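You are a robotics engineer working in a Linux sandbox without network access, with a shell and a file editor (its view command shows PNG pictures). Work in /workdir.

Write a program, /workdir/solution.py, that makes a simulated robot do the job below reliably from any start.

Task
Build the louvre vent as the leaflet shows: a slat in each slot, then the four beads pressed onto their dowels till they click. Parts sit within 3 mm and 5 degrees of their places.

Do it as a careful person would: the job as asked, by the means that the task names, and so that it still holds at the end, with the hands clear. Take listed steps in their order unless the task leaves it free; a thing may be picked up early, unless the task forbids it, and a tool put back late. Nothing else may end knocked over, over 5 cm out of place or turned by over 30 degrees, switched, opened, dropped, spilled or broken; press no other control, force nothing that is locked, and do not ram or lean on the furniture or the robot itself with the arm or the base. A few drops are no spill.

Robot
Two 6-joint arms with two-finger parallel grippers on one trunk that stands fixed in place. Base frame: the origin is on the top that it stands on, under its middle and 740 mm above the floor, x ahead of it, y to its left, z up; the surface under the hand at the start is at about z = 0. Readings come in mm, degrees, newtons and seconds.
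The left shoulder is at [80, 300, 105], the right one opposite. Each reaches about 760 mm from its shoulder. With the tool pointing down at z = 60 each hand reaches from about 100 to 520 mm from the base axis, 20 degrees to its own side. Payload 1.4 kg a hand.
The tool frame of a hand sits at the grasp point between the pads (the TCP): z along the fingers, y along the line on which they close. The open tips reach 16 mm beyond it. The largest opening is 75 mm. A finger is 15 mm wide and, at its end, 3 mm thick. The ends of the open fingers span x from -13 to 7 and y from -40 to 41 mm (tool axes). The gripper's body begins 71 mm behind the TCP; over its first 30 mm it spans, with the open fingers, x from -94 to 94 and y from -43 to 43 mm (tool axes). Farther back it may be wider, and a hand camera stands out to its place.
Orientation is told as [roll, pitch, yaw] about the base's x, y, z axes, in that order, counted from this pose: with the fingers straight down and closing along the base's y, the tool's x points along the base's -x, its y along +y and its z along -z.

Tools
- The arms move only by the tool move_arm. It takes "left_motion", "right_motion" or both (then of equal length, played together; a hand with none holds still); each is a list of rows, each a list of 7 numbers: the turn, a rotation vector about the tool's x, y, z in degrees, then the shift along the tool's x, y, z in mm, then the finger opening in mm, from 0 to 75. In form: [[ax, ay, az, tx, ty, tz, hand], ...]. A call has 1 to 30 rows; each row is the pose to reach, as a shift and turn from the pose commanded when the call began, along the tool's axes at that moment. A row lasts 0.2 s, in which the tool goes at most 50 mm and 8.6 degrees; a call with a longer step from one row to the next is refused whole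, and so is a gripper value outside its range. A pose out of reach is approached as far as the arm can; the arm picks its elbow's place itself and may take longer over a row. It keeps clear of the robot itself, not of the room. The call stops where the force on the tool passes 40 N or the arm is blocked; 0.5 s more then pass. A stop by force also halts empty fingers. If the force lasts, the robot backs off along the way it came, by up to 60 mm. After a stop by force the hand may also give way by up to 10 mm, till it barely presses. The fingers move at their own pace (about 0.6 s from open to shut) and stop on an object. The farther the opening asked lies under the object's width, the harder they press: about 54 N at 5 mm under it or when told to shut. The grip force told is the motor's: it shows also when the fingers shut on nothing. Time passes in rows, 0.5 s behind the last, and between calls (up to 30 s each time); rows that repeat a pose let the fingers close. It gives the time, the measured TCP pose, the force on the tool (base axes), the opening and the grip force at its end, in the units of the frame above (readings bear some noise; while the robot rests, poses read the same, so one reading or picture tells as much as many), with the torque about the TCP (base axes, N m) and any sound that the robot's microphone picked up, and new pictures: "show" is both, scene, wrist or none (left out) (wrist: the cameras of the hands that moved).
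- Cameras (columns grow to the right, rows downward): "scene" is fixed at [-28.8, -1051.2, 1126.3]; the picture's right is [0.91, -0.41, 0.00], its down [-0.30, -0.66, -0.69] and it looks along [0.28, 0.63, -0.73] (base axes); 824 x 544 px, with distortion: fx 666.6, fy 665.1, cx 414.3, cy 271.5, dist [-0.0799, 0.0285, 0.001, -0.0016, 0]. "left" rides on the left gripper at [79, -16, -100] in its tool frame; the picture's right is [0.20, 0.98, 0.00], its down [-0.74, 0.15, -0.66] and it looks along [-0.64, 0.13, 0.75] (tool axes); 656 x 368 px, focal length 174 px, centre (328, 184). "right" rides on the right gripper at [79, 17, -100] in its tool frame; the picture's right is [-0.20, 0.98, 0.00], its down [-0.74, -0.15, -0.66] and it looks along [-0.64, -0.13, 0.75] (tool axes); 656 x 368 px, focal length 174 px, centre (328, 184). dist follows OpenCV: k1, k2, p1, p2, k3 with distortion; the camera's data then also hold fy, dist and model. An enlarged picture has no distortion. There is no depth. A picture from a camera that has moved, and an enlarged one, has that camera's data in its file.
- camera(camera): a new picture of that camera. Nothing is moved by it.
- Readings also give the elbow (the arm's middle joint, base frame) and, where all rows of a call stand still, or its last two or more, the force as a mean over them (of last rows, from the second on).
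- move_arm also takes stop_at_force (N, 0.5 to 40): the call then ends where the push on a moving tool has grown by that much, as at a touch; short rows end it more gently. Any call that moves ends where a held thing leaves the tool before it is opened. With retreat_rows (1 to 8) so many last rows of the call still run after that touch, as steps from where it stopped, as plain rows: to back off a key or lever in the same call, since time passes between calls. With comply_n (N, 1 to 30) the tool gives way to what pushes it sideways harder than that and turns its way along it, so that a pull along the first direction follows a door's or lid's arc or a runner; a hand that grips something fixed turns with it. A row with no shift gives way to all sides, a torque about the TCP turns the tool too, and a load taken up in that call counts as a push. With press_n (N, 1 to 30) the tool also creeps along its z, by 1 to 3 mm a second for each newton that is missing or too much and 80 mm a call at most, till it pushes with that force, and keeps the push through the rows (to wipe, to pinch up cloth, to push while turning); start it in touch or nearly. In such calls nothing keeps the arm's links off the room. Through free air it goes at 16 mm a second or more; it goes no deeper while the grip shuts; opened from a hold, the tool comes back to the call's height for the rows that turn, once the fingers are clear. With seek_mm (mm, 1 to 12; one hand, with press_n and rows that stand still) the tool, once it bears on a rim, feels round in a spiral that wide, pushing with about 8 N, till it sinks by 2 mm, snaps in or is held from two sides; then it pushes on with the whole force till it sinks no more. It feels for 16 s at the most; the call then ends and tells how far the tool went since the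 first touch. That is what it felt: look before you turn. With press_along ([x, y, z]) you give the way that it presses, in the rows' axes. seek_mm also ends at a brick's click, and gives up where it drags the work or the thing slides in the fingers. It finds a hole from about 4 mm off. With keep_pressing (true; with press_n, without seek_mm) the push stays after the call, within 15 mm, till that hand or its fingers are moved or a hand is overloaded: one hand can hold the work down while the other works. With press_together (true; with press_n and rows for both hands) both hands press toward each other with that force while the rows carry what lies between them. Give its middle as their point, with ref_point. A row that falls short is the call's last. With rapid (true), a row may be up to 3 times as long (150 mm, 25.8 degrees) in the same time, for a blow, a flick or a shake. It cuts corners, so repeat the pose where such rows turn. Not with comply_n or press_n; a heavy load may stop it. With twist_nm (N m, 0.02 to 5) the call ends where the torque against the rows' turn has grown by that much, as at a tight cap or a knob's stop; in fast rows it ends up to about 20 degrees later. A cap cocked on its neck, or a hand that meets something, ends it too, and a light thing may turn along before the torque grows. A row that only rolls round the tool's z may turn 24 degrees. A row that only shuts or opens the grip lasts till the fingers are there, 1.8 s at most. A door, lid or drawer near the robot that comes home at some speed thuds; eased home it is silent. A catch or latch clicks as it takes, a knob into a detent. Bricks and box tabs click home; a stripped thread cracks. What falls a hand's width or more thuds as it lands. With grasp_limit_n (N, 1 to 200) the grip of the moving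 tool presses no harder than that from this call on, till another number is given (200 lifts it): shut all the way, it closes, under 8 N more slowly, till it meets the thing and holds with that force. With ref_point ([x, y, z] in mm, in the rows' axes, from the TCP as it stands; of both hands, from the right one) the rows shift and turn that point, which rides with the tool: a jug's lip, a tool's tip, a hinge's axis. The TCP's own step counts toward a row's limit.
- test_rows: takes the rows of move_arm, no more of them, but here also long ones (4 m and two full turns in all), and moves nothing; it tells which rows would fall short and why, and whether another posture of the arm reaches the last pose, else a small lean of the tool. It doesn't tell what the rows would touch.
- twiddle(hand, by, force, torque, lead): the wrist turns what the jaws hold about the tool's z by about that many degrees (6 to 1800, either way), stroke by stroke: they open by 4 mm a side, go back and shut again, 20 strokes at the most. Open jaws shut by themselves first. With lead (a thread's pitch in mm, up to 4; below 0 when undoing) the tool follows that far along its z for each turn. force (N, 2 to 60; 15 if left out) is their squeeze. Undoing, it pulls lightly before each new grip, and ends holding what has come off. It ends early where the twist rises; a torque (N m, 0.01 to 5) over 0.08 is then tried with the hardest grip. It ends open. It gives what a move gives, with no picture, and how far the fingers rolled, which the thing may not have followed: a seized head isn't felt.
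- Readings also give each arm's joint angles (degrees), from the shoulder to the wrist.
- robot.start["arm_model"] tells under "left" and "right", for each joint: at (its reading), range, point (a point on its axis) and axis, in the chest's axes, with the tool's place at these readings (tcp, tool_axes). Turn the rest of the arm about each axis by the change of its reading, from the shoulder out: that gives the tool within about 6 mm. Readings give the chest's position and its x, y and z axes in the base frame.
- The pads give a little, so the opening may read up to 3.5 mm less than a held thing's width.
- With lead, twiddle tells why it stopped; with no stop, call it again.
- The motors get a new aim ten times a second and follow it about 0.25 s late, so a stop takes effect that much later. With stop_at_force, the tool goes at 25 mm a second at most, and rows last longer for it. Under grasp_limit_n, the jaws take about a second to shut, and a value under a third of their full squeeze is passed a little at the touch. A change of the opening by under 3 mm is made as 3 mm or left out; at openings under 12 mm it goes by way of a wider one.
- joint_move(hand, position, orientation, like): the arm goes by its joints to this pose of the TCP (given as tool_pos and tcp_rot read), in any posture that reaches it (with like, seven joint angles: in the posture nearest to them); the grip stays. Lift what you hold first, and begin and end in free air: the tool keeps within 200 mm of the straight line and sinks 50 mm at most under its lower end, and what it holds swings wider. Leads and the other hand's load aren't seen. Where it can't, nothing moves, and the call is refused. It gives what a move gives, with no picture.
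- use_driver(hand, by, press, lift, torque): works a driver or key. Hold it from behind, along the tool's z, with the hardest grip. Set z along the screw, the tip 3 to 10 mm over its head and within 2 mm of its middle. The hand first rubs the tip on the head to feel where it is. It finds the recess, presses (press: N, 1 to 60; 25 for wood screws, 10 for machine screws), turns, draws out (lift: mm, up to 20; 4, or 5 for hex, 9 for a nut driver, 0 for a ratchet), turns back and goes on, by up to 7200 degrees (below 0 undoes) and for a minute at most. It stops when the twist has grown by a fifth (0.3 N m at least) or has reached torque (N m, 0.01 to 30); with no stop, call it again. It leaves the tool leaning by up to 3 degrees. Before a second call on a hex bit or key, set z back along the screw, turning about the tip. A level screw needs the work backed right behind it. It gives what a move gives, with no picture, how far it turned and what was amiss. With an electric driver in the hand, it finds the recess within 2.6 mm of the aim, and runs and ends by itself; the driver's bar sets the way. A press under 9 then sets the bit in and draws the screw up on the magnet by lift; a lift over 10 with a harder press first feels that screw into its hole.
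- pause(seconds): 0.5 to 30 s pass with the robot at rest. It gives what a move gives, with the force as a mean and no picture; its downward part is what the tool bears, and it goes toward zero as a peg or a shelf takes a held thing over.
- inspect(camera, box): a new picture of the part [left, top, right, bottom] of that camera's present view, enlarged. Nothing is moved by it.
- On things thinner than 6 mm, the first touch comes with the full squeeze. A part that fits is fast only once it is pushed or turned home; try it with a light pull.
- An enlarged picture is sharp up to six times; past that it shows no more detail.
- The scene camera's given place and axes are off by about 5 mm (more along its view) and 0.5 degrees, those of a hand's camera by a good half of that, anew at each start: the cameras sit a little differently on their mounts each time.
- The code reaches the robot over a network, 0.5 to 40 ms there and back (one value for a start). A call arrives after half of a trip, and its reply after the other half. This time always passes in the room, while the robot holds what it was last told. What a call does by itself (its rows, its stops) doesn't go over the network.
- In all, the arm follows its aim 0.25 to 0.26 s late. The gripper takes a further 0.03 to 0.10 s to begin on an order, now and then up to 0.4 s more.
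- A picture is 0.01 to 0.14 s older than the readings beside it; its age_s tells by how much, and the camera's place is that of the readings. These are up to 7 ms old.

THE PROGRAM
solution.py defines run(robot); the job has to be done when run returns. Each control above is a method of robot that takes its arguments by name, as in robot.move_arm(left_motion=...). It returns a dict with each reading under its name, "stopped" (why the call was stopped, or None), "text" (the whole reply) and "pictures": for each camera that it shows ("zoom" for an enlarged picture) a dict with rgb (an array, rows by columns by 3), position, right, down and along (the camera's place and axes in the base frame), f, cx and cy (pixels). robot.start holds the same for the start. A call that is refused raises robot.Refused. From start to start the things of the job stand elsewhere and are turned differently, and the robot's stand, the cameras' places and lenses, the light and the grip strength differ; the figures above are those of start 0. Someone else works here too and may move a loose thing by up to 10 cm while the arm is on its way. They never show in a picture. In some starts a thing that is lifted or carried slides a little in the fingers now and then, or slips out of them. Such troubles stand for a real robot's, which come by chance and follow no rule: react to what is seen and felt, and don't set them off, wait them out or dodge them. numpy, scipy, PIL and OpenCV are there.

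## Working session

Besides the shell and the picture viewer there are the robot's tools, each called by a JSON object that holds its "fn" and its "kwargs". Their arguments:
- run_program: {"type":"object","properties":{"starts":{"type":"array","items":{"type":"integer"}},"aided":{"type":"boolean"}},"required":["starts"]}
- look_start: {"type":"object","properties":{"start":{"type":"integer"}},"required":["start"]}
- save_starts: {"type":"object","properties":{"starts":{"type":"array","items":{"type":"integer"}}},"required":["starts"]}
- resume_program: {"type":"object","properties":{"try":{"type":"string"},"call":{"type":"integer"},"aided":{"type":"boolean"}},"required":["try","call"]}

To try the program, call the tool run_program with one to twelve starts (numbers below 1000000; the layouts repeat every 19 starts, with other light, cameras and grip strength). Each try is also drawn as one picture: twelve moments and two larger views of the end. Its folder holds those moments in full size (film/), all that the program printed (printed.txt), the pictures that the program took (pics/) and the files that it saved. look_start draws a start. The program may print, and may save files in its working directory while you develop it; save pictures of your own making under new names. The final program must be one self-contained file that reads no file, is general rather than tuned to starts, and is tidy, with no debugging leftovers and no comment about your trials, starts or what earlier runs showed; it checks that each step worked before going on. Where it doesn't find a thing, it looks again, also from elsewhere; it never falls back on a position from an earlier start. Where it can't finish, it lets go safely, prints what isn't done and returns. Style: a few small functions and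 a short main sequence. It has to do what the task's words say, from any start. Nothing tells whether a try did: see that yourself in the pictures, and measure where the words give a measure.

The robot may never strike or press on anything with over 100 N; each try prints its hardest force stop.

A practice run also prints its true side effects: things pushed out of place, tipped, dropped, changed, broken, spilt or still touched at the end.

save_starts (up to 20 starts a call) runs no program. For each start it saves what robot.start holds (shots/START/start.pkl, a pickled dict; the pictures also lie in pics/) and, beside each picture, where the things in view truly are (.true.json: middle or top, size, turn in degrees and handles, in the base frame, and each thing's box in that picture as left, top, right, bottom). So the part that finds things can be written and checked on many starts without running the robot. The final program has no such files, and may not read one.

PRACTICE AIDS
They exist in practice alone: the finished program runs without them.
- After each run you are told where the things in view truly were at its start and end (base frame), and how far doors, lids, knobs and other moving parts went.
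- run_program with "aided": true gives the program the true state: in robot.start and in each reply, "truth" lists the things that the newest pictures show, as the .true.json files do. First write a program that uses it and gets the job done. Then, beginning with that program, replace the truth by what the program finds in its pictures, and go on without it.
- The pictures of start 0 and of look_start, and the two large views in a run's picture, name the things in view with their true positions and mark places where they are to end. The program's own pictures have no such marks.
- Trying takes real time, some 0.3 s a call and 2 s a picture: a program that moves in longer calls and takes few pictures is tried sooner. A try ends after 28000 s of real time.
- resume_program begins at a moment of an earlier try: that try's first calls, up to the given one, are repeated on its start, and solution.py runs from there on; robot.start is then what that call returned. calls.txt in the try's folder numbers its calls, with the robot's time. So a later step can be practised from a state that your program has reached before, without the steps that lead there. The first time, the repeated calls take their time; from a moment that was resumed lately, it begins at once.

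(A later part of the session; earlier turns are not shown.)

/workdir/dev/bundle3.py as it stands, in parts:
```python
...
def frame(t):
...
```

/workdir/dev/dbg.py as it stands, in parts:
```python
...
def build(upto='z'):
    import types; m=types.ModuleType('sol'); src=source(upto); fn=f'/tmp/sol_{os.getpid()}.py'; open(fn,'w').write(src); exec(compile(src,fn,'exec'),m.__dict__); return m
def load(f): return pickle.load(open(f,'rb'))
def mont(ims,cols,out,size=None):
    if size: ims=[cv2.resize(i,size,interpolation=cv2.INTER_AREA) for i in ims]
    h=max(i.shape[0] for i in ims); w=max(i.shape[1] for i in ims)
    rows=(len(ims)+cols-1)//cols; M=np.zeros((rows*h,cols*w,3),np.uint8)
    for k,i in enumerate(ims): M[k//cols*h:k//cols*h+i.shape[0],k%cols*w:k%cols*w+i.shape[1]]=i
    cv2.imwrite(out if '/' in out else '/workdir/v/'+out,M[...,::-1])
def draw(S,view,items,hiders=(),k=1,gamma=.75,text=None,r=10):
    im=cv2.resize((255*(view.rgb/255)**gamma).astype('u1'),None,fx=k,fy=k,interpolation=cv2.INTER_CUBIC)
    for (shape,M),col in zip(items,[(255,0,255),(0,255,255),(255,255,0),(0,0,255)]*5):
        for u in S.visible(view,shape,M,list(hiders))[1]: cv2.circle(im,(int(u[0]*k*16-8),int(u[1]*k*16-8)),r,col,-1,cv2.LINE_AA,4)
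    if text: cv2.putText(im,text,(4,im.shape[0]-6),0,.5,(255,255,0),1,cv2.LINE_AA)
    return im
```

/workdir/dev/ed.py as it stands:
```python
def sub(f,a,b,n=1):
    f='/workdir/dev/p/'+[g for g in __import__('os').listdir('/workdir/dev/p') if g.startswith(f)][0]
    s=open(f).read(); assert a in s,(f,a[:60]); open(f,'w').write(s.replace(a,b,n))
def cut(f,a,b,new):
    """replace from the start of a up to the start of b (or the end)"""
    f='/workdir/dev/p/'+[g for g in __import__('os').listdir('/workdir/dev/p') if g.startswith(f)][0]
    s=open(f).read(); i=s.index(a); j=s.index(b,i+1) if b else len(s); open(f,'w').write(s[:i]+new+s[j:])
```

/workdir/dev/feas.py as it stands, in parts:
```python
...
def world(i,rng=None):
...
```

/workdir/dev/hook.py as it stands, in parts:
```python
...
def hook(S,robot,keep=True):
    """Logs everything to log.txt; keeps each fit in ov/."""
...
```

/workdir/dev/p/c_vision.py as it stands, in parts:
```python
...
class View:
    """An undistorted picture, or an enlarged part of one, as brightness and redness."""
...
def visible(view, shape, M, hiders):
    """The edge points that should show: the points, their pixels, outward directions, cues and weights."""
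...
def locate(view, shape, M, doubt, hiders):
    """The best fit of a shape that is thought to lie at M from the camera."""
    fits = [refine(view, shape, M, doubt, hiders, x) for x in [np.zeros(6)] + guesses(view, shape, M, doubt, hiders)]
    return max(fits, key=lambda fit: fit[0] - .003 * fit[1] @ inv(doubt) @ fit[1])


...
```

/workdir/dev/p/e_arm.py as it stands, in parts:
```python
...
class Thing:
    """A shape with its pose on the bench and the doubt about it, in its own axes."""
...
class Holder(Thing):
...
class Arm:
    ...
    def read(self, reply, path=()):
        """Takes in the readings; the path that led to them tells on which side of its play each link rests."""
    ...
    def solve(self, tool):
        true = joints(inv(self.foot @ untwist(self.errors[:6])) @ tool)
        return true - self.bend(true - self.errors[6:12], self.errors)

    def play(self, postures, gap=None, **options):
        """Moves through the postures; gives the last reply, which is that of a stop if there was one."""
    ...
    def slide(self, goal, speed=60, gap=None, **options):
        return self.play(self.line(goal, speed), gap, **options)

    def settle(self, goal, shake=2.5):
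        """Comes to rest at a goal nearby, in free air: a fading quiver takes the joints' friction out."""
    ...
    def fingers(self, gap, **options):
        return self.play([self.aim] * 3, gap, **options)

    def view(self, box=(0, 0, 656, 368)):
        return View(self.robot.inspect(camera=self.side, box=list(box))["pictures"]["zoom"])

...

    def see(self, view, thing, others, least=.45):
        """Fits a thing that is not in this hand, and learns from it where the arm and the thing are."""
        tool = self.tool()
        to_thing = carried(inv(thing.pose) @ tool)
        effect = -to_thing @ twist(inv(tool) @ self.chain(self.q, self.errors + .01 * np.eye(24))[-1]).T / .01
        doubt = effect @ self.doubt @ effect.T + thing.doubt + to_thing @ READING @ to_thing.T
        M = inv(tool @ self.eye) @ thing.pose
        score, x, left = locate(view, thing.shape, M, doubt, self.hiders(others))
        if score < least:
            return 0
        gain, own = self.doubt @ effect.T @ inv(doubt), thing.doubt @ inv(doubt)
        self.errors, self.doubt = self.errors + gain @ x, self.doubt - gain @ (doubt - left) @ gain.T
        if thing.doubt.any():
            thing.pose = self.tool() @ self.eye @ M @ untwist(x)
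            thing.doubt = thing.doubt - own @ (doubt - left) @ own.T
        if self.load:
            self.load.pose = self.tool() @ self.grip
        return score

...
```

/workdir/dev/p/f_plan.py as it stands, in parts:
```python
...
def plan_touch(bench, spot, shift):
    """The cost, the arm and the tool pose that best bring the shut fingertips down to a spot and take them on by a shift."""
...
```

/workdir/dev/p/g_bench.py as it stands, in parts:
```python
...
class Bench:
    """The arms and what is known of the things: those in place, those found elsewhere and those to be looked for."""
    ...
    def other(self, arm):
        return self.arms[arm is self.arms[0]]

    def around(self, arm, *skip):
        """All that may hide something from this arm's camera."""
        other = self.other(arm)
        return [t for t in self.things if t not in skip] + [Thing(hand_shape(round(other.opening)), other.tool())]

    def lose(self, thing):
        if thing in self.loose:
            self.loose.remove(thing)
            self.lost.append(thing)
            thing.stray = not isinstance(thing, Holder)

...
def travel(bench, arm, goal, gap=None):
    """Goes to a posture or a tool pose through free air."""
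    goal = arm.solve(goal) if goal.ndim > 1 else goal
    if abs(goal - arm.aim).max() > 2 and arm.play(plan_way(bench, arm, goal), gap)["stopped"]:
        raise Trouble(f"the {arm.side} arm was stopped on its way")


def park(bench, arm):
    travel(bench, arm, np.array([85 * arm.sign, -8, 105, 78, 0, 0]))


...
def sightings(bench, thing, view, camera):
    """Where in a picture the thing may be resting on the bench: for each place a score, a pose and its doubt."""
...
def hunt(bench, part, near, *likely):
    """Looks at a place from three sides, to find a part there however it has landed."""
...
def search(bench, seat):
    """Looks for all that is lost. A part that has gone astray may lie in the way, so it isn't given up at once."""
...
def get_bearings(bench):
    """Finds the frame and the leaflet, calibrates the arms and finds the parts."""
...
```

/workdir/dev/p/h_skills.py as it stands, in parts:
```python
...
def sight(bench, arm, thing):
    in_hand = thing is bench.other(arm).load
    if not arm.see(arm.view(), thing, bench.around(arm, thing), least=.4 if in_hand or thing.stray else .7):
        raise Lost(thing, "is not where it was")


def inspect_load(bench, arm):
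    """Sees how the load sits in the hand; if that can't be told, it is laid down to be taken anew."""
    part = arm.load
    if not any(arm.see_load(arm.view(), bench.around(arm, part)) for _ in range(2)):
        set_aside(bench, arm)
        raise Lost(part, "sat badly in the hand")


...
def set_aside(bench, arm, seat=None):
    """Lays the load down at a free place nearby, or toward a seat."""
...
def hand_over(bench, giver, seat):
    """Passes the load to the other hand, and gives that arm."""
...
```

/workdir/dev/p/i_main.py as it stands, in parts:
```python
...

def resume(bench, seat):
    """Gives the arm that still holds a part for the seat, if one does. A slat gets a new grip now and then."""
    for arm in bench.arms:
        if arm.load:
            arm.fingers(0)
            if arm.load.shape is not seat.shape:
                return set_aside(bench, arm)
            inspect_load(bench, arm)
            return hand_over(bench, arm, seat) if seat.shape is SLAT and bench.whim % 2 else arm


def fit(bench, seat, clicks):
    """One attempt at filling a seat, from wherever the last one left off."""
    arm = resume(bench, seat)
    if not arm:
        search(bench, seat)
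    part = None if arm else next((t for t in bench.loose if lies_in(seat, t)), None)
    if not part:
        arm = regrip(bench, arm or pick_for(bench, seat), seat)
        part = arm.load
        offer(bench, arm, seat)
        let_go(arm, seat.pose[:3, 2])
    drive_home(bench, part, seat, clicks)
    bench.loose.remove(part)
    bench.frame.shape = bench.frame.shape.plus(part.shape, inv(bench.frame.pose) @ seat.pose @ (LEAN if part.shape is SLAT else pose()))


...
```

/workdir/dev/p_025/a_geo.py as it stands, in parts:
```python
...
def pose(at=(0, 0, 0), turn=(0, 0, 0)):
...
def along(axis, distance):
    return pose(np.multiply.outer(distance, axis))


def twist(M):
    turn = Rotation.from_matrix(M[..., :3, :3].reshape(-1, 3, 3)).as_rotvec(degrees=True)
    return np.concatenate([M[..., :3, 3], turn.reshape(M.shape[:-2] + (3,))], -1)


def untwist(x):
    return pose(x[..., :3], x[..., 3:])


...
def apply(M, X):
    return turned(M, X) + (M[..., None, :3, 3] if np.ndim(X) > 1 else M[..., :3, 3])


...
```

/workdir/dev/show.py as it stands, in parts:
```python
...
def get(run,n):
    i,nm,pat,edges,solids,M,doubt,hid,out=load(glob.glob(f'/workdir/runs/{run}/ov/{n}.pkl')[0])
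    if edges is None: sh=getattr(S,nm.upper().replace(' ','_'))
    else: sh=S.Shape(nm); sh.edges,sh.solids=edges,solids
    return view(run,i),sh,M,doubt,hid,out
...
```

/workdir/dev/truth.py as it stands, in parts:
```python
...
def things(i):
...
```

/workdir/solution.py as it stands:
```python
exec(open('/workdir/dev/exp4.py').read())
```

```bash
cd /workdir/dev; cat t23.py; cat show.py; ls ../runs; cat > t28.py <<'EOF'
import os; os.environ['OMP_NUM_THREADS']='1'
from t23 import *
cv2.setNumThreads(1)
rng=np.random.default_rng(0); ims=[]
for run in sys.argv[1:]:
    L=open(f'/workdir/runs/{run}/log.txt').read().split('\n'); first=False
    for l in L:
        if '> take' in l: first=True
        m=re.search(r'L(\d+) p(\d+) see (long bead|short bead|holder) (\d\.\d+)',l)
        if m and first:
            first=False
            if m[3]!='long bead': continue
            v,sh,M,doubt,hid,(s,x,_)=get(run,m[1])
            if s<.78: continue
            T=M@untwist(x)
            for d in [(rng.uniform(25,100)*k,rng.normal()*5,0) for k in (-1,1,-1,1)]:
                s2,x2,_=locate(v,sh,T@pose(d),doubt,hid); T2=T@pose(d)@untwist(x2)
                if norm((T2-T)[:3,3])>8 and s2>.65:
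                    X,px,n,cue,w=visible(v,sh,T2,hid)
                    print(run,m[1],round(s2,2),(inv(T)@T2)[:3,3])
                    ims.append(draw(S,v,[(sh,T2)],hid,text=f'{s2:.2f} {(inv(T)@T2)[0,3]:.0f}'))
mont(ims[:9],3,'a.png')
EOF
python3 t28.py $(cd ../runs; ls -d 026*)
```

```text
"""Rebuilds the hunts of logged runs: pictures, cameras (from the frame fit) and known things (from the log)."""
from show import *
import dbg,re
S=dbg.build(); globals().update({k:v for k,v in S.__dict__.items() if not k.startswith('__')})
def hunts(run):
    L=open(f'/workdir/runs/{run}/log.txt').read().split('\n')
    for i,l in enumerate(L):
        m=re.search(r'^c(\d+) +> hunt (.*)@(\[.*?\]) seat .*@(\[.*?\])',l)
        if m:
            ids=[int(re.search(r'L(\d+)',x)[1]) for x in L[i+1:i+8] if 'see frame' in x][:3]
            fits=[int(re.search(r'L(\d+)',x)[1]) for x in L[i+1:i+60] if 'locate_in_all' in x][:42]
            yield int(m[1]),m[2],eval(m[3]),eval(m[4]),ids,fits
if __name__=='__main__':
    run=sys.argv[1]
    for h in hunts(run):
        if h[0]==int(sys.argv[2]):
            ims=[]
            for k in range(3):
                v=get(run,h[4][k])[0]; its=[get(run,n) for n in h[5][k+3::6]]
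                ims.append(draw(S,v,[(sh,M@untwist(x)) for _,sh,M,_,_,(s,x,_) in its]))
                print([(round(it[5][0],2),(v.camera@it[2])[:3,3].round().tolist()) for it in its])
            mont(ims,2,'a.png')
from dbg import *
S=build('c')
def view(run,i):
    p=load(glob.glob(f'/workdir/runs/{run}/ov/p{i}.pkl')[0]); return S.View({**p,'rgb':cv2.imdecode(p['rgb'],1)})
def get(run,n):
    i,nm,pat,edges,solids,M,doubt,hid,out=load(glob.glob(f'/workdir/runs/{run}/ov/{n}.pkl')[0])
    if edges is None: sh=getattr(S,nm.upper().replace(' ','_'))
    else: sh=S.Shape(nm); sh.edges,sh.solids=edges,solids
    return view(run,i),sh,M,doubt,hid,out
if __name__=='__main__':
    ims=[]; k=float(os.environ.get('K',1)); crop=eval(os.environ.get('C','None'))
    for n in sys.argv[2:]:
        if n[0]=='p': im=draw(S,view(sys.argv[1],n[1:]),[],k=k); s=0
        else:
            its=[get(sys.argv[1],m) for m in n.split('+')]; v,sh,M,doubt,hid,(s,x,c)=its[0]
            im=draw(S,v,[],k=k)
            for (v,sh,M,doubt,hid,(s,x,c)),col in zip(its,[(255,0,255),(0,255,255),(255,255,0)]):
                for u in S.visible(v,sh,M@S.untwist(x*(not os.environ.get('P'))),hid)[1]: cv2.circle(im,(int(u[0]*k*16-8),int(u[1]*k*16-8)),8 if k==1 else 12,col,-1,cv2.LINE_AA,4)
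        if crop: im=np.ascontiguousarray(im[int(crop[1]*k):int(crop[3]*k),int(crop[0]*k):int(crop[2]*k)])
        cv2.putText(im,f'{n} {s:.2f}',(4,im.shape[0]-6),0,.5,(255,255,0),1,cv2.LINE_AA); ims.append(im)
    mont(ims,max(1,min(len(ims),1700//ims[0].shape[1])),'a.png')
023_start40
023_start43
023_start44
023_start51
025_start37
025_start38
025_start40
025_start44
026_start56
026_start57
026_start58
026_start59
026_start60
026_start62
026_start63
026_start64
026_start65
026_start66
026_start67
026_start70
026_start56 852 0.87 [70.36 -0.1   0.97]
026_start56 955 0.77 [-66.44  -0.29   1.53]
026_start56 955 0.76 [-89.33  -0.1    0.63]
026_start57 305 0.79 [47.19 -0.02  0.21]
026_start57 305 0.67 [75.07 -0.03  0.22]
026_start57 325 0.68 [-71.15   0.02   0.16]
026_start57 325 0.66 [-76.2    0.02   0.21]
026_start58 747 0.88 [-34.94   0.06   0.68]
026_start58 771 0.68 [-46.37  -0.1    0.61]
026_start58 771 0.68 [-46.33  -0.1    0.57]
026_start59 214 0.82 [-58.24  -0.    -0.01]
026_start59 214 0.81 [-55.18  -0.01   0.03]
026_start60 380 0.81 [64.44 -0.1   0.66]
026_start60 380 0.75 [78.04 -0.09  0.59]
026_start62 421 0.69 [-33.21   0.02   0.16]
026_start63 589 0.87 [-44.93  -0.05   0.41]
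026_start63 589 0.87 [-28.    -0.05   0.36]
026_start63 613 0.78 [77.16  0.04  0.53]
026_start64 410 0.83 [-49.5   -0.02  -0.18]
026_start64 410 0.83 [-44.09  -0.07  -0.43]
026_start64 428 0.81 [68.73 -0.04  0.07]
026_start64 428 0.82 [46.12 -0.01 -0.01]
026_start65 323 0.71 [28.07 -0.07  0.65]
026_start65 323 0.73 [25.33 -0.11  0.94]
026_start65 347 0.83 [45.24 -0.05 -0.29]
026_start65 347 0.67 [89.57 -0.01 -0.14]
026_start66 334 0.69 [43.7  -0.04  0.48]
026_start66 352 0.8 [50.08 -0.08  0.93]
026_start66 429 0.83 [35.68 -0.05  0.09]
026_start70 475 0.77 [37.44 -0.11  0.73]
026_start70 475 0.83 [30.21 -0.1   0.73]
```

View /workdir/v/a.png

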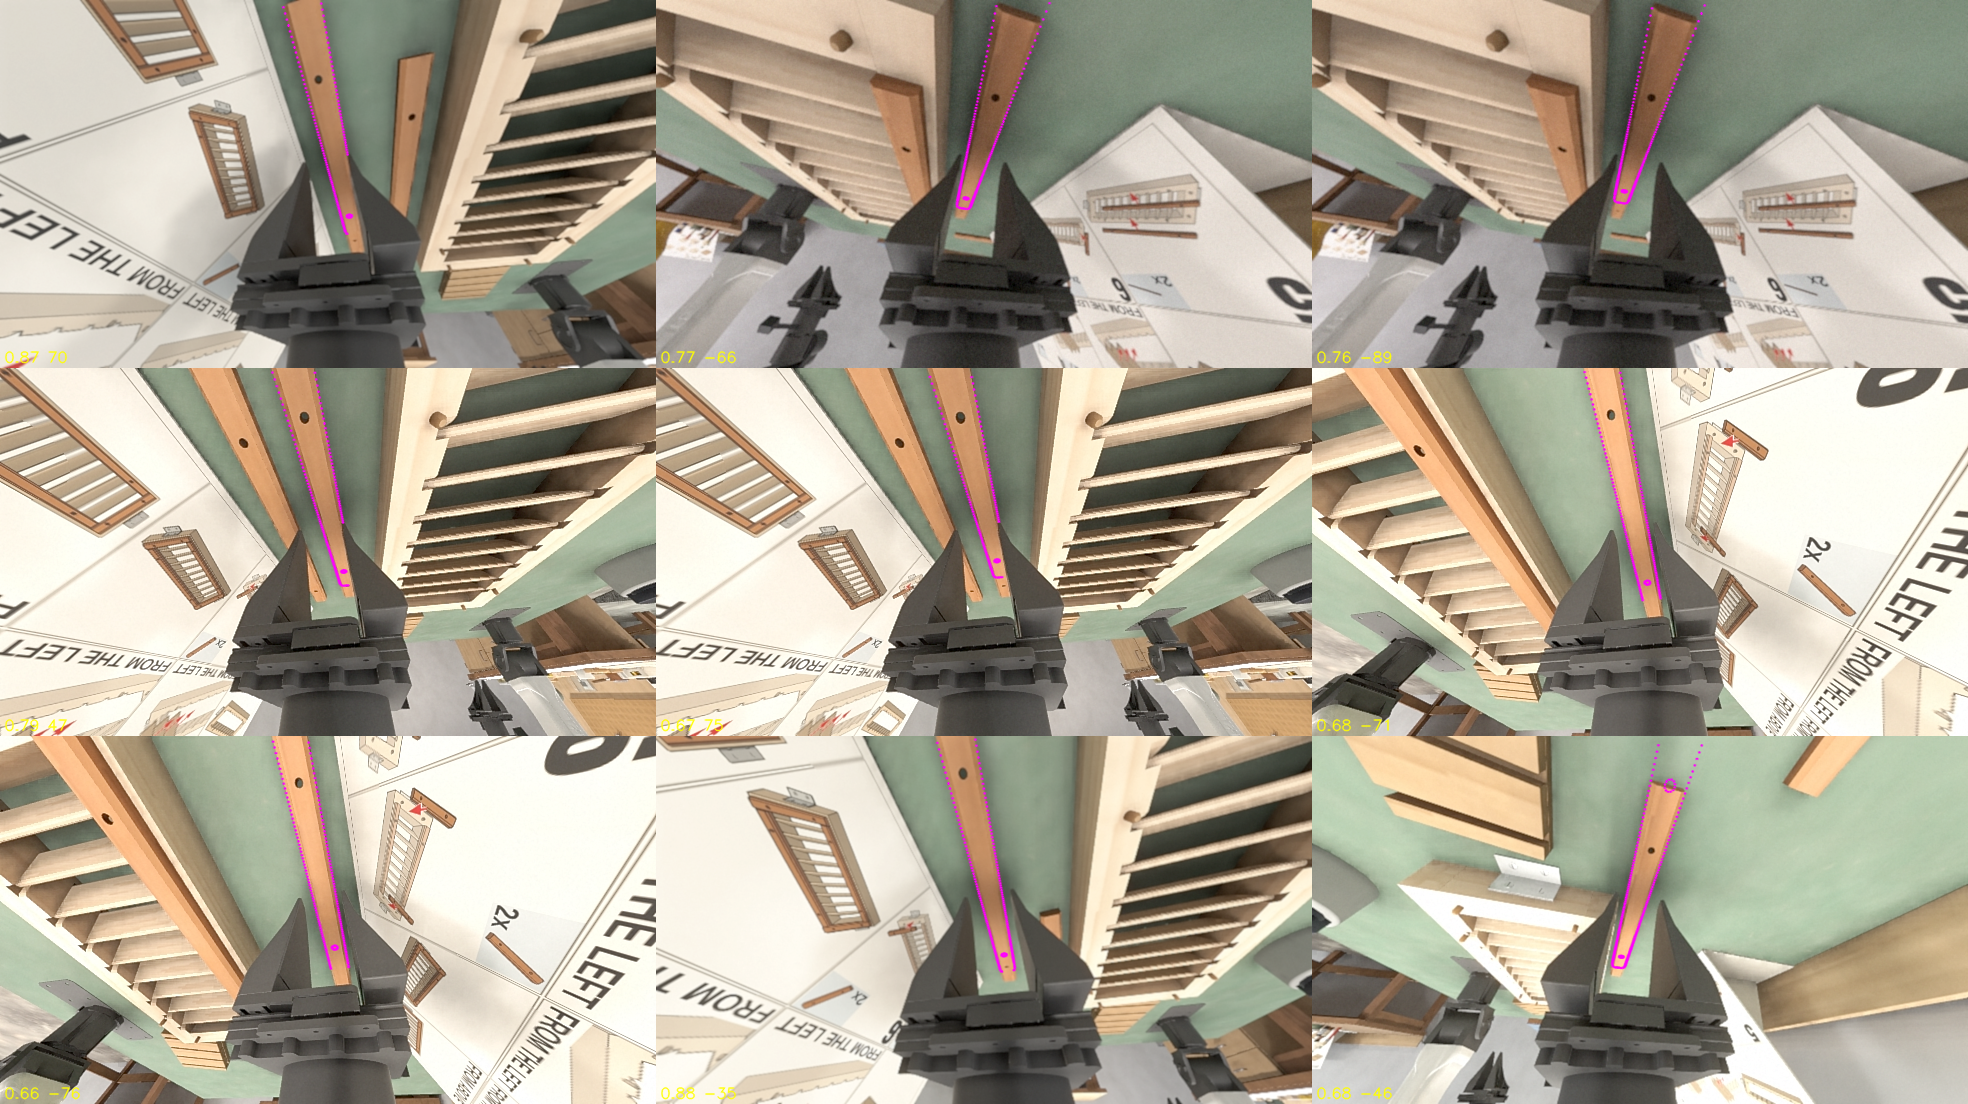

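```bash
cd /workdir/dev; cat > t29.py <<'EOF'
import os; os.environ['OMP_NUM_THREADS']='1'
from t23 import *
cv2.setNumThreads(1)
rng=np.random.default_rng(0); R=collections.defaultdict(list)
for run in sys.argv[1:]:
    L=open(f'/workdir/runs/{run}/log.txt').read().split('\n'); first=False; ctx=''
    for l in L:
        if '> take' in l: first=True; ctx='take'
        if '> hand_over' in l: ctx='ho'; first=True
        if '> offer' in l: ctx='after'; first=False
        m=re.search(r'L(\d+) p(\d+) see (long bead|short bead) (\d\.\d+)',l)
        if m:
            v,sh,M,doubt,hid,(s,x,_)=get(run,m[1]); f=first; first=False
            if s<.7: continue
            s,x,left=locate(v,sh,M,doubt,hid)
            T=M@untwist(x); R[m[3],ctx,f,'true'].append((s,left[0,0]**.5))
            if f and ctx=='take' and left[0,0]>1: print(run,m[1],s,left[0,0]**.5)
            if not f or ctx!='take': continue
            for d in [(rng.uniform(25,100)*k,rng.normal()*5,0) for k in (-1,1,-1,1)]:
                s2,x2,left=locate(v,sh,T@pose(d),doubt,hid); T2=T@pose(d)@untwist(x2)
                if norm((T2-T)[:3,3])>8 and s2>.65: R[m[3],ctx,f,'alias'].append((s2,left[0,0]**.5))
for k,a in sorted(R.items()): print(k,len(a),*np.quantile(a,[0,.1,.5,.9,.97,1],axis=0).round(2).T)
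EOF
python3 t29.py $(cd ../runs; ls -d 02*)
```

```text
Traceback (most recent call last):
  File "/workdir/dev/t29.py", line 13, in <module>
    v,sh,M,doubt,hid,(s,x,_)=get(run,m[1]); f=first; first=False
                             ~~~^^^^^^^^^^
  File "/workdir/dev/show.py", line 6, in get
    i,nm,pat,edges,solids,M,doubt,hid,out=load(glob.glob(f'/workdir/runs/{run}/ov/{n}.pkl')[0])
                                               ~~~~~~~~~~~~~~~~~~~~~~~~~~~~~~~~~~~~~~~~~~~~^^^
IndexError: list index out of range
```

```bash
cd /workdir/dev; python3 t29.py $(cd ../runs; ls -d 026*)
```

```text
026_start62 441 0.46549066663030536 1.122440487902151
('long bead', 'after', False, 'true') 38 [0.7  0.75 0.87 0.91 0.93 0.94] [0.75 0.78 0.88 0.98 0.99 1.04]
('long bead', 'ho', False, 'true') 1 [0.8 0.8 0.8 0.8 0.8 0.8] [0.3 0.3 0.3 0.3 0.3 0.3]
('long bead', 'ho', True, 'true') 1 [0.74 0.74 0.74 0.74 0.74 0.74] [0.43 0.43 0.43 0.43 0.43 0.43]
('long bead', 'take', False, 'true') 28 [0.21 0.89 0.94 0.95 0.95 0.95] [0.17 0.22 0.29 0.41 0.78 2.16]
('long bead', 'take', True, 'alias') 26 [0.65 0.69 0.82 0.9  0.91 0.93] [1.24 2.34 7.86 8.19 8.21 8.21]
('long bead', 'take', True, 'true') 28 [0.47 0.89 0.93 0.95 0.95 0.95] [0.23 0.25 0.34 0.55 0.72 1.12]
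('short bead', 'after', False, 'true') 44 [0.72 0.75 0.82 0.87 0.89 0.9 ] [0.11 0.12 0.13 0.32 0.62 0.69]
('short bead', 'take', False, 'true') 24 [0.84 0.89 0.92 0.95 0.95 0.95] [0.08 0.1  0.13 0.25 0.3  0.31]
('short bead', 'take', True, 'true') 24 [0.85 0.87 0.92 0.95 0.95 0.95] [0.12 0.13 0.2  0.34 0.4  0.44]
```

```bash
cd /workdir/dev; cp -r p p_026b; cat ed.py; cat > /tmp/e.py <<'EOF'
from ed import *
sub('e','''    def see(self, view, thing, others, least=.45):
        """Fits a thing that is not in this hand, and learns from it where the arm and the thing are."""''',
'''    def see(self, view, thing, others, least=.45, within=np.inf):
        """Fits a thing that is not in this hand, and learns from it where the arm and the thing are.
        So large a share of it has to fit, and the picture has to tell its place along its length within so much."""''')
sub('e','''        if score < least:
            return 0
        gain''','''        if score < least or left[0, 0] > within ** 2:
            return 0
        gain''')
sub('h','''    in_hand = thing is bench.other(arm).load
    if not arm.see(arm.view(), thing, bench.around(arm, thing), least=.4 if in_hand or thing.stray else .7):
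''','''    lies_plain = not thing.stray and thing is not bench.other(arm).load
    if not arm.see(arm.view(), thing, bench.around(arm, thing), *((.76, 1.1) if lies_plain else (.4,))):
''')
cut('i','def resume(','def fit(','''def resume(bench, seat):
    """Gives the arm that still holds a part for the seat, if one does.
    Now and then a slat gets a new grip, and a bead is laid down to be looked at anew."""
    for arm in bench.arms:
        if part := arm.load:
            arm.fingers(0)
            if part.shape is not seat.shape or part.shape is not SLAT and bench.whim % 3 == 0:
                set_aside(bench, arm)
                return bench.lose(part)
            inspect_load(bench, arm)
            return hand_over(bench, arm, seat) if part.shape is SLAT and bench.whim % 2 else arm


''')
EOF
PYTHONPATH=.:$PYTHONPATH python3 /tmp/e.py; grep -l "sightings\|survey" *.py; cat mock.py | head -80
```

```text
def sub(f,a,b,n=1):
    f='/workdir/dev/p/'+[g for g in __import__('os').listdir('/workdir/dev/p') if g.startswith(f)][0]
    s=open(f).read(); assert a in s,(f,a[:60]); open(f,'w').write(s.replace(a,b,n))
def cut(f,a,b,new):
    """replace from the start of a up to the start of b (or the end)"""
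    f='/workdir/dev/p/'+[g for g in __import__('os').listdir('/workdir/dev/p') if g.startswith(f)][0]
    s=open(f).read(); i=s.index(a); j=s.index(b,i+1) if b else len(s); open(f,'w').write(s[:i]+new+s[j:])
exp3.py
exp5.py
exp6.py
hook.py
t4.py
t5.py
t9.py
"""Kinematic dry run of the planners on true or random layouts."""
from feas import *
import feas
def dry(b,verbose=False):
    st=dict(n=0,ho=0,msgs=[],cost=[])
    def play(self,postures,gap=None,**o):
        self.gap=self.gap if gap is None else gap; self.q=self.aim=self.motors=np.array(postures[-1]); st['n']+=1
        self.opening=self.gap if self.gap else (self.width if hasattr(self,'width') else 0)
        if self.load: self.load.pose=self.tool()@self.grip
        return dict(stopped=None)
    S.FRICTION=S.PLAY=np.zeros(6); S.Arm.play=play; S.Arm.view=lambda *a:None; S.Arm.see=lambda *a,**k:1; S.Arm.see_load=lambda *a:True
    if not hasattr(S,'_ci'): S._ci,S._ho=S.close_in,S.hand_over
    def close_in(bench,arm,source,part,grip): arm.width=width_in(part.shape,grip); S._ci(bench,arm,source,part,grip)
    def ho(*a): st['ho']+=1; return S._ho(*a)
    def dh(arm,seat): arm.slide(hand_at(seat,arm.grip,*seat.stages[-1])); st['cost'].append((arm.side[0],int(round(np.degrees(np.arcsin(arm.grip[0,2])))),int(round(-arm.grip[0,3])))); return True
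    def drive(bench,part,seat,clicks):
        arm=min(bench.arms, key=lambda arm: norm((arm.tool() - seat.pose)[:3, 3]))
        look_at(bench,arm,seat.pose[:3,3],(0,0,0),75)
        if seat.shape is not SLAT: press(bench,seat.pose@along(EZ,7),1,25)
    S.close_in,S.hand_over,S.drops_home,S.drive_home=close_in,ho,dh,drive
    S.print=lambda *a: st['msgs'].append(' '.join(map(str,a)))
    for a in b.arms: a.opening=a.gap=50; a.__dict__.pop('width',0)
    k=-1
    try:
        for k,seat in enumerate(seats_in(b.frame.pose)): fill(b,seat)
        k=13
    except Trouble as e: st['msgs'].append('FAILED '+str(e))
    wind_up(b)
    return k,st
def shuffle(b,rng,d=100):
    for t in b.loose:
        for _ in range(50):
            if (abs(apply(inv(b.frame.pose),t.pose[:3,3]))<(65,165,30)).all(): break
            u=rng.normal(size=2); M=pose((*(u/norm(u)*rng.uniform(0,d)),0))@t.pose@about(EZ,rng.uniform(-20,20)); P=apply(M,t.shape.edges['at'][::3])
            if clearance(P,FIXTURES[1:]+[s for o in b.things if o is not t for s in o.solids])>25 and P[:,0].min()>100 and P[:,0].max()<690 and min(norm(M[:2,3]-(60,300)),norm(M[:2,3]-(60,-300)))<545: t.pose=M; break
if __name__=='__main__':
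    for i in map(int,sys.argv[1:]):
        t0=time.time(); rng=np.random.default_rng(i); b=world(i,rng)
        if i>=19: shuffle(b,rng)
        k,st=dry(b); c=collections.Counter(st['cost'])
        print(i,k,'ho',st['ho'],f'{time.time()-t0:.0f}s',dict(c),dict(collections.Counter(st['msgs'])),[(t.shape.name,twist(t.pose)[[0,1,5]].round().tolist()) for t in b.loose if t.parts()] if k<13 else '',flush=True)
```

```bash
cd /workdir/dev; cat > t30.py <<'EOF'
import os; os.environ['OMP_NUM_THREADS']='1'
from t23 import *
cv2.setNumThreads(1)
R=collections.defaultdict(list)
for run in sys.argv[1:]:
    L=open(f'/workdir/runs/{run}/log.txt').read().split('\n'); ctx=''
    for l in L:
        if '> take' in l: ctx='take'
        if '> hand_over' in l or '> offer' in l: ctx=''
        m=re.search(r'L(\d+) p(\d+) see (long bead|short bead|holder) (\d\.\d+)',l)
        if m and ctx:
            v,sh,M,doubt,hid,(s0,x,_)=get(run,m[1])
            s,x,left=locate(v,sh,M,doubt,hid)
            R[m[3]].append((s,left[0,0]**.5))
            if s<.84 or left[0,0]>.8: print(run,m[1],m[3],round(s0,2),round(s,2),round(left[0,0]**.5,2))
for k,a in sorted(R.items()): print(k,len(a),*np.quantile(a,[0,.03,.1,.5,.9,.97,1],axis=0).round(2).T)
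EOF
python3 t30.py $(cd ../runs; ls -d 026*)
```

```text
026_start56 776 long bead 0.41 0.12 7.97
026_start59 117 holder 0.84 0.83 0.09
026_start62 441 long bead 0.72 0.18 0.92
026_start62 442 long bead 0.8 0.21 2.16
026_start70 319 holder 0.79 0.79 0.11
holder 216 [0.79 0.88 0.91 0.95 0.97 0.97 0.98] [0.08 0.09 0.09 0.11 0.13 0.15 0.18]
long bead 57 [0.12 0.2  0.88 0.94 0.95 0.95 0.95] [0.17 0.21 0.23 0.33 0.5  1.31 7.97]
short bead 48 [0.84 0.85 0.88 0.92 0.95 0.95 0.95] [0.08 0.09 0.1  0.17 0.3  0.37 0.44]
```

```bash
cd /workdir/dev; sed -i 's/((.76, 1.1) if lies_plain/((.74, 1.1) if lies_plain/' p/h_skills.py; cat t9.py; cat truth.py | head -40; ls ../shots | head -30; cat feas.py | head -40
```

```text
from show import *
import show
S=build(); show.S=S
class B: things=[]
b=B()
for i in (5,6,10,12,14):
    v=view('020_start3',i); r=sorted(S.sightings(b,S.Thing(S.FRAME),v,v.camera),key=lambda s:-s[0])
    print(i,[(round(s,2),M[:2,3].round()) for s,M,_ in r[:2]])
for n in (187,193,214,270,284,312,316,317,345,354,465):
    v,sh,M,doubt,hid,(s,x,c)=get('020_start3',n); row=[]
    for w in (2.5,1,.6,.4):
        sh=S.copy.copy(sh); sh.edges=sh.edges.copy(); m=sh.edges['cue'][:,1]>0; sh.edges['cue'][m,1]=w
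        row.append(round(S.locate(v,sh,M,doubt,hid)[0],2))
    X=S.grid(np.linspace(-.8,.8,9)*sh.half[0],(-4,4),[6]); c=S.sample(v.rgb,v.project(S.apply(M@S.untwist(x),X))[None])[0]; c=np.median(c,0)
    print(n,sh.name,(v.camera@M)[:2,3].round(),*row,c.round(),round(c[0]/c[1],2))
import json,numpy as np
FR={0:(330,-150),1:(235,-150),2:(285,0),3:(340,150),4:(285,-100),5:(335,-250),6:(335,250),7:(335,-50),8:(335,-50),9:(335,-50),10:(325,-50),11:(335,-100),12:(285,-200),13:(285,-100),14:(335,-50),15:(335,-70),16:(285,-50),17:(325,-50),18:(285,-100)}
def things(i):
    th={}
    for c in ['scene','left','right']:
        for t in json.load(open(f'/workdir/shots/{i%19}/pics/000_{c}.true.json'))['things']: th[(t['name'],tuple(t['centre']))]=t
    out={}
    for t in th.values():
        n=t['name']; x,y,z=t['centre']; yaw=t['yaw']+(0 if n=='long bead' else 90)
        if n=='slat holder': n='holder%d'%(5 if t['size'][0]>180 else 4)
        if n=='leaflet': x-=96*np.cos(np.radians(yaw)); y-=96*np.sin(np.radians(yaw))
        out.setdefault(n,[]).append((x,y,yaw))
    out['frame']=[(*FR[i%19],0)]
    out.setdefault('leaflet',[(FR[i%19][0]+236,FR[i%19][1],0)])
    return out
0
1
10
11
12
13
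14
15
16
17
18
2
3
4
5
6
7
8
9
import os; os.environ['OMP_NUM_THREADS']='1'
from dbg import *
import truth
S=build(); globals().update({k:v for k,v in S.__dict__.items() if not k.startswith('__')})
class Rb: start=load('/workdir/shots/0/start.pkl'); Refused=KeyError
def world(i,rng=None):
    b=Bench(Rb); th=truth.things(i); P=lambda t,z=0: pose((t[0],t[1],z),(0,0,t[2]))
    for a in b.arms:
        a.q=a.aim=np.array([85.*a.sign,-8,105,78,0,0])
        if rng: a.errors=np.r_[np.zeros(6),rng.normal(size=6)*1.8,rng.normal(size=6)*3,np.zeros(6)]
    b.frame=Thing(FRAME,P(th['frame'][0])); b.fixed=[b.frame,Thing(LEAFLET,P(th['leaflet'][0]))]
    for n in (5,4):
        for t in th.get(f'holder{n}',[]): h=Holder(n); h.pose=P(t); b.loose.append(h)
    for n,sh in (('long bead',LONG_BEAD),('short bead',SHORT_BEAD)):
        b.loose+=[Thing(sh,P(t,6)) for t in th.get(n,[])]
    return b
if __name__=='__main__':
    rng=np.random.default_rng(1); N=8
    for i in map(int,sys.argv[1:]):
        R=[]
        for k in range(N):
            b=world(i,rng); parts=[p for t in b.loose for p in t.parts()]
            R.append([min(picking(b,a,p).min() for a in b.arms) for p in parts])
        R=np.array(R)
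        print(i,len(parts),[(p.shape.name,p.pose[:2,3].round().tolist(),int(np.isinf(r).sum()),round(np.median(r),1)) for p,r in zip(parts,R.T) if np.isinf(r).any() or np.median(r)>3],flush=True)
```

```bash
cd /workdir/dev; cat > t31.py <<'EOF'
from feas import *
import show,re
cv2.setNumThreads(1)
for run in sys.argv[1:]:
    L=open(f'/workdir/runs/{run}/log.txt').read().split('\n'); i=int(run.split('start')[1])
    k=next(n for n,l in enumerate(L) if 'FOUND' in l)
    S_=[(m[1],m[2],float(m[3])) for l in L[:k] if (m:=re.search(r'p(\d+) sightings (\w+(?: bead)?) (\d\.\d+)',l))]
    pid=next(p for p,n,s in S_ if n=='holder'); old=sorted([s for p,n,s in S_ if 'bead' in n],reverse=True)
    p=load(f'/workdir/runs/{run}/ov/p{pid}.pkl'); v=View({**p,'rgb':cv2.imdecode(p['rgb'],1)})
    b=world(i); true=b.loose; b.loose=[]; row=[]
    for t in [Holder(5), Holder(4)] + [Thing(shape) for shape in (LONG_BEAD, LONG_BEAD, SHORT_BEAD, SHORT_BEAD)]:
        f=sorted(sightings(b,t,v,v.camera),key=lambda s:-s[0])
        if not f: row.append('-'); continue
        d=min([norm(f[0][1][:2,3]-u.pose[:2,3]) for u in true if u.shape.name==t.shape.name] or [999])
        row.append(f'{f[0][0]:.2f}/{d:.0f}')
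        if d<40: t.pose=f[0][1]; b.loose.append(t)
    print(run,row,'overviews',sum('> overview' in l for l in L[:k]),flush=True)
EOF
python3 t31.py $(cd ../runs; ls -d 026* | head -6) & python3 t31.py $(cd ../runs; ls -d 026* | tail -6); wait
```

```text
026_start63 ['0.88/27', '0.48/37', '0.80/33', '0.71/35', '0.86/30', '0.83/42'] overviews 18
026_start56 ['0.75/18', '0.33/258', '0.52/305', '0.52/305', '0.86/10', '0.63/228'] overviews 17
026_start64 ['0.73/28', '0.68/23', '0.88/14', '0.88/14', '0.86/14', '0.76/15'] overviews 8
026_start57 ['0.91/3', '0.52/2', '0.91/4', '0.91/3', '0.88/4', '0.86/4'] overviews 3
026_start65 ['0.94/7', '0.14/246', '0.78/4', '0.49/257', '0.89/5', '0.86/7'] overviews 14
026_start58 ['0.29/48', '0.32/19', '0.42/471', '0.42/471', '0.67/12', '0.54/352'] overviews 15
026_start66 ['0.94/13', '0.42/437', '0.92/18', '0.70/16', '0.86/21', '0.86/14'] overviews 11
026_start59 ['0.93/14', '0.88/18', '0.90/16', '0.89/16', '0.90/15', '0.85/16'] overviews 2
026_start67 ['0.93/15', '0.96/13', '0.91/16', '0.90/15', '0.89/14', '0.85/16'] overviews 2
026_start60 ['0.77/6', '0.56/12', '0.82/10', '0.42/59', '0.80/8', '0.72/9'] overviews 9
026_start62 ['0.83/3', '0.46/4', '0.86/4', '0.76/4', '0.85/6', '0.83/4'] overviews 13
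026_start70 ['0.63/13', '0.21/144', '0.52/363', '0.52/363', '0.87/19', '0.03/351'] overviews 7
```

```bash
cd /workdir/dev; sed -e '1i import dbg; _s=dbg.source; dbg.source=lambda u="z": _s(u).replace("* min(1, 3 * (crosswise @ fits + 1) / (crosswise.sum() + 1))","")' t31.py > t31b.py; export OMP_NUM_THREADS=1; python3 t31b.py $(cd ../runs; ls -d 026* | head -6) & python3 t31b.py $(cd ../runs; ls -d 026* | tail -6); wait
```

```text
026_start63 ['0.88/27', '0.48/37', '0.80/33', '0.71/35', '0.86/30', '0.83/42'] overviews 18
026_start56 ['0.75/18', '0.43/325', '0.52/305', '0.52/305', '0.86/10', '0.63/228'] overviews 17
026_start64 ['0.73/28', '0.68/23', '0.88/14', '0.88/14', '0.86/14', '0.76/15'] overviews 8
026_start57 ['0.91/3', '0.52/2', '0.91/4', '0.91/3', '0.88/4', '0.86/4'] overviews 3
026_start65 ['0.94/7', '0.22/315', '0.78/4', '0.49/257', '0.89/5', '0.86/7'] overviews 14
026_start58 ['0.29/48', '0.32/19', '0.42/471', '0.42/471', '0.67/12', '0.54/352'] overviews 15
026_start66 ['0.94/13', '0.42/418', '0.92/18', '0.70/16', '0.86/21', '0.86/14'] overviews 11
026_start59 ['0.93/14', '0.88/18', '0.90/16', '0.89/16', '0.90/15', '0.85/16'] overviews 2
026_start60 ['0.77/6', '0.56/12', '0.82/10', '0.43/337', '0.80/8', '0.72/9'] overviews 9
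026_start67 ['0.93/15', '0.96/13', '0.91/16', '0.90/15', '0.89/14', '0.85/16'] overviews 2
026_start62 ['0.83/3', '0.46/4', '0.86/4', '0.76/4', '0.85/6', '0.83/4'] overviews 13
026_start70 ['0.63/13', '0.28/144', '0.52/363', '0.52/363', '0.87/19', '0.16/489'] overviews 7
```

```bash
cd /workdir/dev; python3 - <<'EOF'
import truth
for i in (0,2,7,10,12,14): print(i,{k:[tuple(round(x) for x in t) for t in v] for k,v in truth.things(i).items() if k in('frame','long bead','short bead')})
EOF
cat > exp8.py <<'EOF'
import os; os.environ['OMP_NUM_THREADS']='1'
import sys; sys.path.insert(0,'/workdir/dev')
from hook import *
cv2.setNumThreads(1)
S=build(); globals().update({k:v for k,v in S.__dict__.items() if not k.startswith('__') and k!='run'})
def drag(bench,part,shift,deep):
    top=part.pose[:3,3]+EZ*(abs(part.pose[2,1:3])@part.shape.half[1:])
    cost,arm,tool=plan_touch(bench,pose(top+8*EZ),shift)
    park(bench,bench.other(arm)); travel(bench,arm,along(EZ,25)@tool,0)
    arm.see(arm.view(),bench.frame,bench.around(arm,bench.frame))
    arm.slide(tool,25,stop_at_force=20); arm.settle(tool,1.5)
    low=along(EZ,-8-deep)@tool
    r=arm.slide(low,15,stop_at_force=25); print('down',r[arm.side+'_wrist_force'],(arm.tool()-tool)[:3,3],r['stopped'])
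    here=arm.tool(); path=arm.solve(along(shift,np.linspace(0,1,12))@low)
    r=arm.play(path,stop_at_force=25); print('side',r[arm.side+'_wrist_force'],(arm.tool()-tool)[:3,3],r['stopped'])
    arm.slide(along(EZ,35)@arm.tool())
    old=part.pose; part.pose=pose(shift*.8)@old; bench.lose(part); S.hunt(bench,part,part.pose)
    print('asked',shift,'moved',(part.pose-old)[:3,3],twist(inv(old)@part.pose)[3:],'tilt',twist(inv(DOWN)@tool)[3:])
def run(robot):
    R,st=hook(S,robot); b=Bench(R); S.get_bearings(b)
    part=min((t for t in b.loose if t.shape is LONG_BEAD),key=lambda t:norm((t.pose-b.frame.pose)[:2,3]))
    rel=apply(inv(b.frame.pose),part.pose[:3,3]); print(rel,twist(part.pose))
    u=b.frame.pose[:3,0]*np.sign(rel[0])
    drag(b,part,-u*(abs(rel[0])-107),6)
    drag(b,part,u*40,10)
    drag(b,part,b.frame.pose[:3,1]*-60,8)
    part=min((t for t in b.loose if t.shape is SHORT_BEAD),key=lambda t:norm((t.pose-b.frame.pose)[:2,3]))
    drag(b,part,part.pose[:3,1]*25,8)
EOF
echo "exec(open('/workdir/dev/exp8.py').read())" > ../solution.py
```

```text
0 {'long bead': [(481, -157, -88), (533, -150, -90)], 'short bead': [(595, 226, 118), (507, -510, 39)], 'frame': [(330, -150, 0)]}
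2 {'long bead': [(431, -56, -90), (478, -14, -88)], 'short bead': [(389, 539, 18), (515, -343, 151)], 'frame': [(285, 0, 0)]}
7 {'long bead': [(484, -53, -93), (535, -51, -90)], 'short bead': [(466, 206, 5), (438, -382, -15)], 'frame': [(335, -50, 0)]}
10 {'long bead': [(475, -71, -96), (533, -50, -90)], 'short bead': [(469, 304, 120), (576, -342, -13)], 'frame': [(325, -50, 0)]}
12 {'long bead': [(425, -164, -94), (483, -216, -90)], 'short bead': [(270, 331, 171), (517, -470, -11)], 'frame': [(285, -200, 0)]}
14 {'long bead': [(475, -51, -90), (518, -26, -89)], 'short bead': [(605, 314, 243), (473, -426, -15)], 'frame': [(335, -50, 0)]}
```

{"fn": "run_program", "kwargs": {"starts": [2]}}

```text
start 2: the program ran to its end; ended at 521 s after 136 calls; force stops 0; side effects: none; picture: runs/027_start2/film.png
truly, at the start (base frame, mm): louvre slat middle [256.0, 434.0, 28.0], turned -101.0 degrees; louvre slat middle [248.0, 393.0, 28.0], turned -101.0 degrees; louvre slat middle [240.0, 351.0, 28.0], turned -101.0 degrees; louvre slat middle [232.0, 310.0, 28.0], turned -101.0 degrees; louvre slat middle [224.0, 269.0, 28.0], turned -101.0 degrees; louvre slat middle [302.0, -302.0, 28.0], turned -126.0 degrees; louvre slat middle [278.0, -335.0, 28.0], turned -126.0 degrees; louvre slat middle [253.0, -369.0, 28.0], turned -126.0 degrees; louvre slat middle [228.0, -403.0, 28.0], turned -126.0 degrees; long bead middle [431.0, -56.0, 6.0], turned -90.0 degrees; short bead middle [389.0, 539.0, 6.0], turned -72.0 degrees; long bead middle [478.0, -14.0, 6.0], turned -88.0 degrees; short bead middle [515.0, -343.0, 6.0], turned 61.0 degrees; slat holder middle [265.0, -352.0, 11.0], turned -126.0 degrees; slat holder middle [240.0, 351.0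, 11.0], turned -101.0 degrees; leaflet middle [618.0, -1.0, 133.0], turned -89.0 degrees
truly, at the end (base frame, mm): louvre slat middle [256.0, 434.0, 28.0], turned -101.0 degrees; louvre slat middle [248.0, 393.0, 28.0], turned -101.0 degrees; louvre slat middle [240.0, 351.0, 28.0], turned -101.0 degrees; louvre slat middle [232.0, 310.0, 28.0], turned -101.0 degrees; louvre slat middle [224.0, 269.0, 28.0], turned -101.0 degrees; louvre slat middle [302.0, -302.0, 28.0], turned -126.0 degrees; louvre slat middle [278.0, -335.0, 28.0], turned -126.0 degrees; louvre slat middle [253.0, -369.0, 28.0], turned -126.0 degrees; louvre slat middle [228.0, -403.0, 28.0], turned -126.0 degrees; long bead middle [461.0, -97.0, 6.0], turned -93.0 degrees; short bead middle [389.0, 539.0, 6.0], turned -72.0 degrees; long bead middle [489.0, -15.0, 6.0], turned -93.0 degrees; short bead middle [522.0, -330.0, 6.0], turned 61.0 degrees; slat holder middle [240.0, 351.0, 11.0], turned -101.0 degrees; slat holder middle [265.0, -352.0, 11.0], turned -126.0 degrees; leaflet middle [618.0, -1.0, 133.0], turned -89.0 degrees
[144.34 -54.05   6.  ] [439.37 -48.45   6.     0.     0.   -89.36]
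down [-4.4, -2.7, 10.4] [ 0.43 -1.54 -9.91] None
side [6.7, 1.7, 8.2] [-19.58   1.12  -8.42] None
asked [-37.34  -0.18  -0.  ] moved [-8.99 -4.23  1.32] [-26.03   1.2    1.05] tilt [  -0.   -0. -135.]
down [1.1, 3.5, 11.0] [  0.34   0.   -14.59] None
side [-6.9, -4.3, 3.2] [ 36.9   -1.68 -14.28] None
asked [40.    0.19  0.  ] moved [29.21  1.91 -2.58] [21.76 -0.57 -4.97] tilt [  -0.   -0. -135.]
down [0.3, 2.7, 15.1] [ 1.13 -1.5  -9.42] None
side [1.1, 6.8, 11.3] [ 11.32 -44.76  -9.41] None
asked [  0.29 -60.    -0.  ] moved [ 12.58 -41.04  -0.14] [2.89 0.27 0.55] tilt [  -0.   -0. -135.]
down [0.8, -2.3, 13.4] [ -0.2    0.83 -10.44] None
side [-7.8, -4.3, 9.6] [  7.61  16.12 -10.09] None
asked [12.17 21.84  0.  ] moved [9.6  8.81 1.87] [-0.93  0.43 -0.07] tilt [  0.   0. 105.]
```

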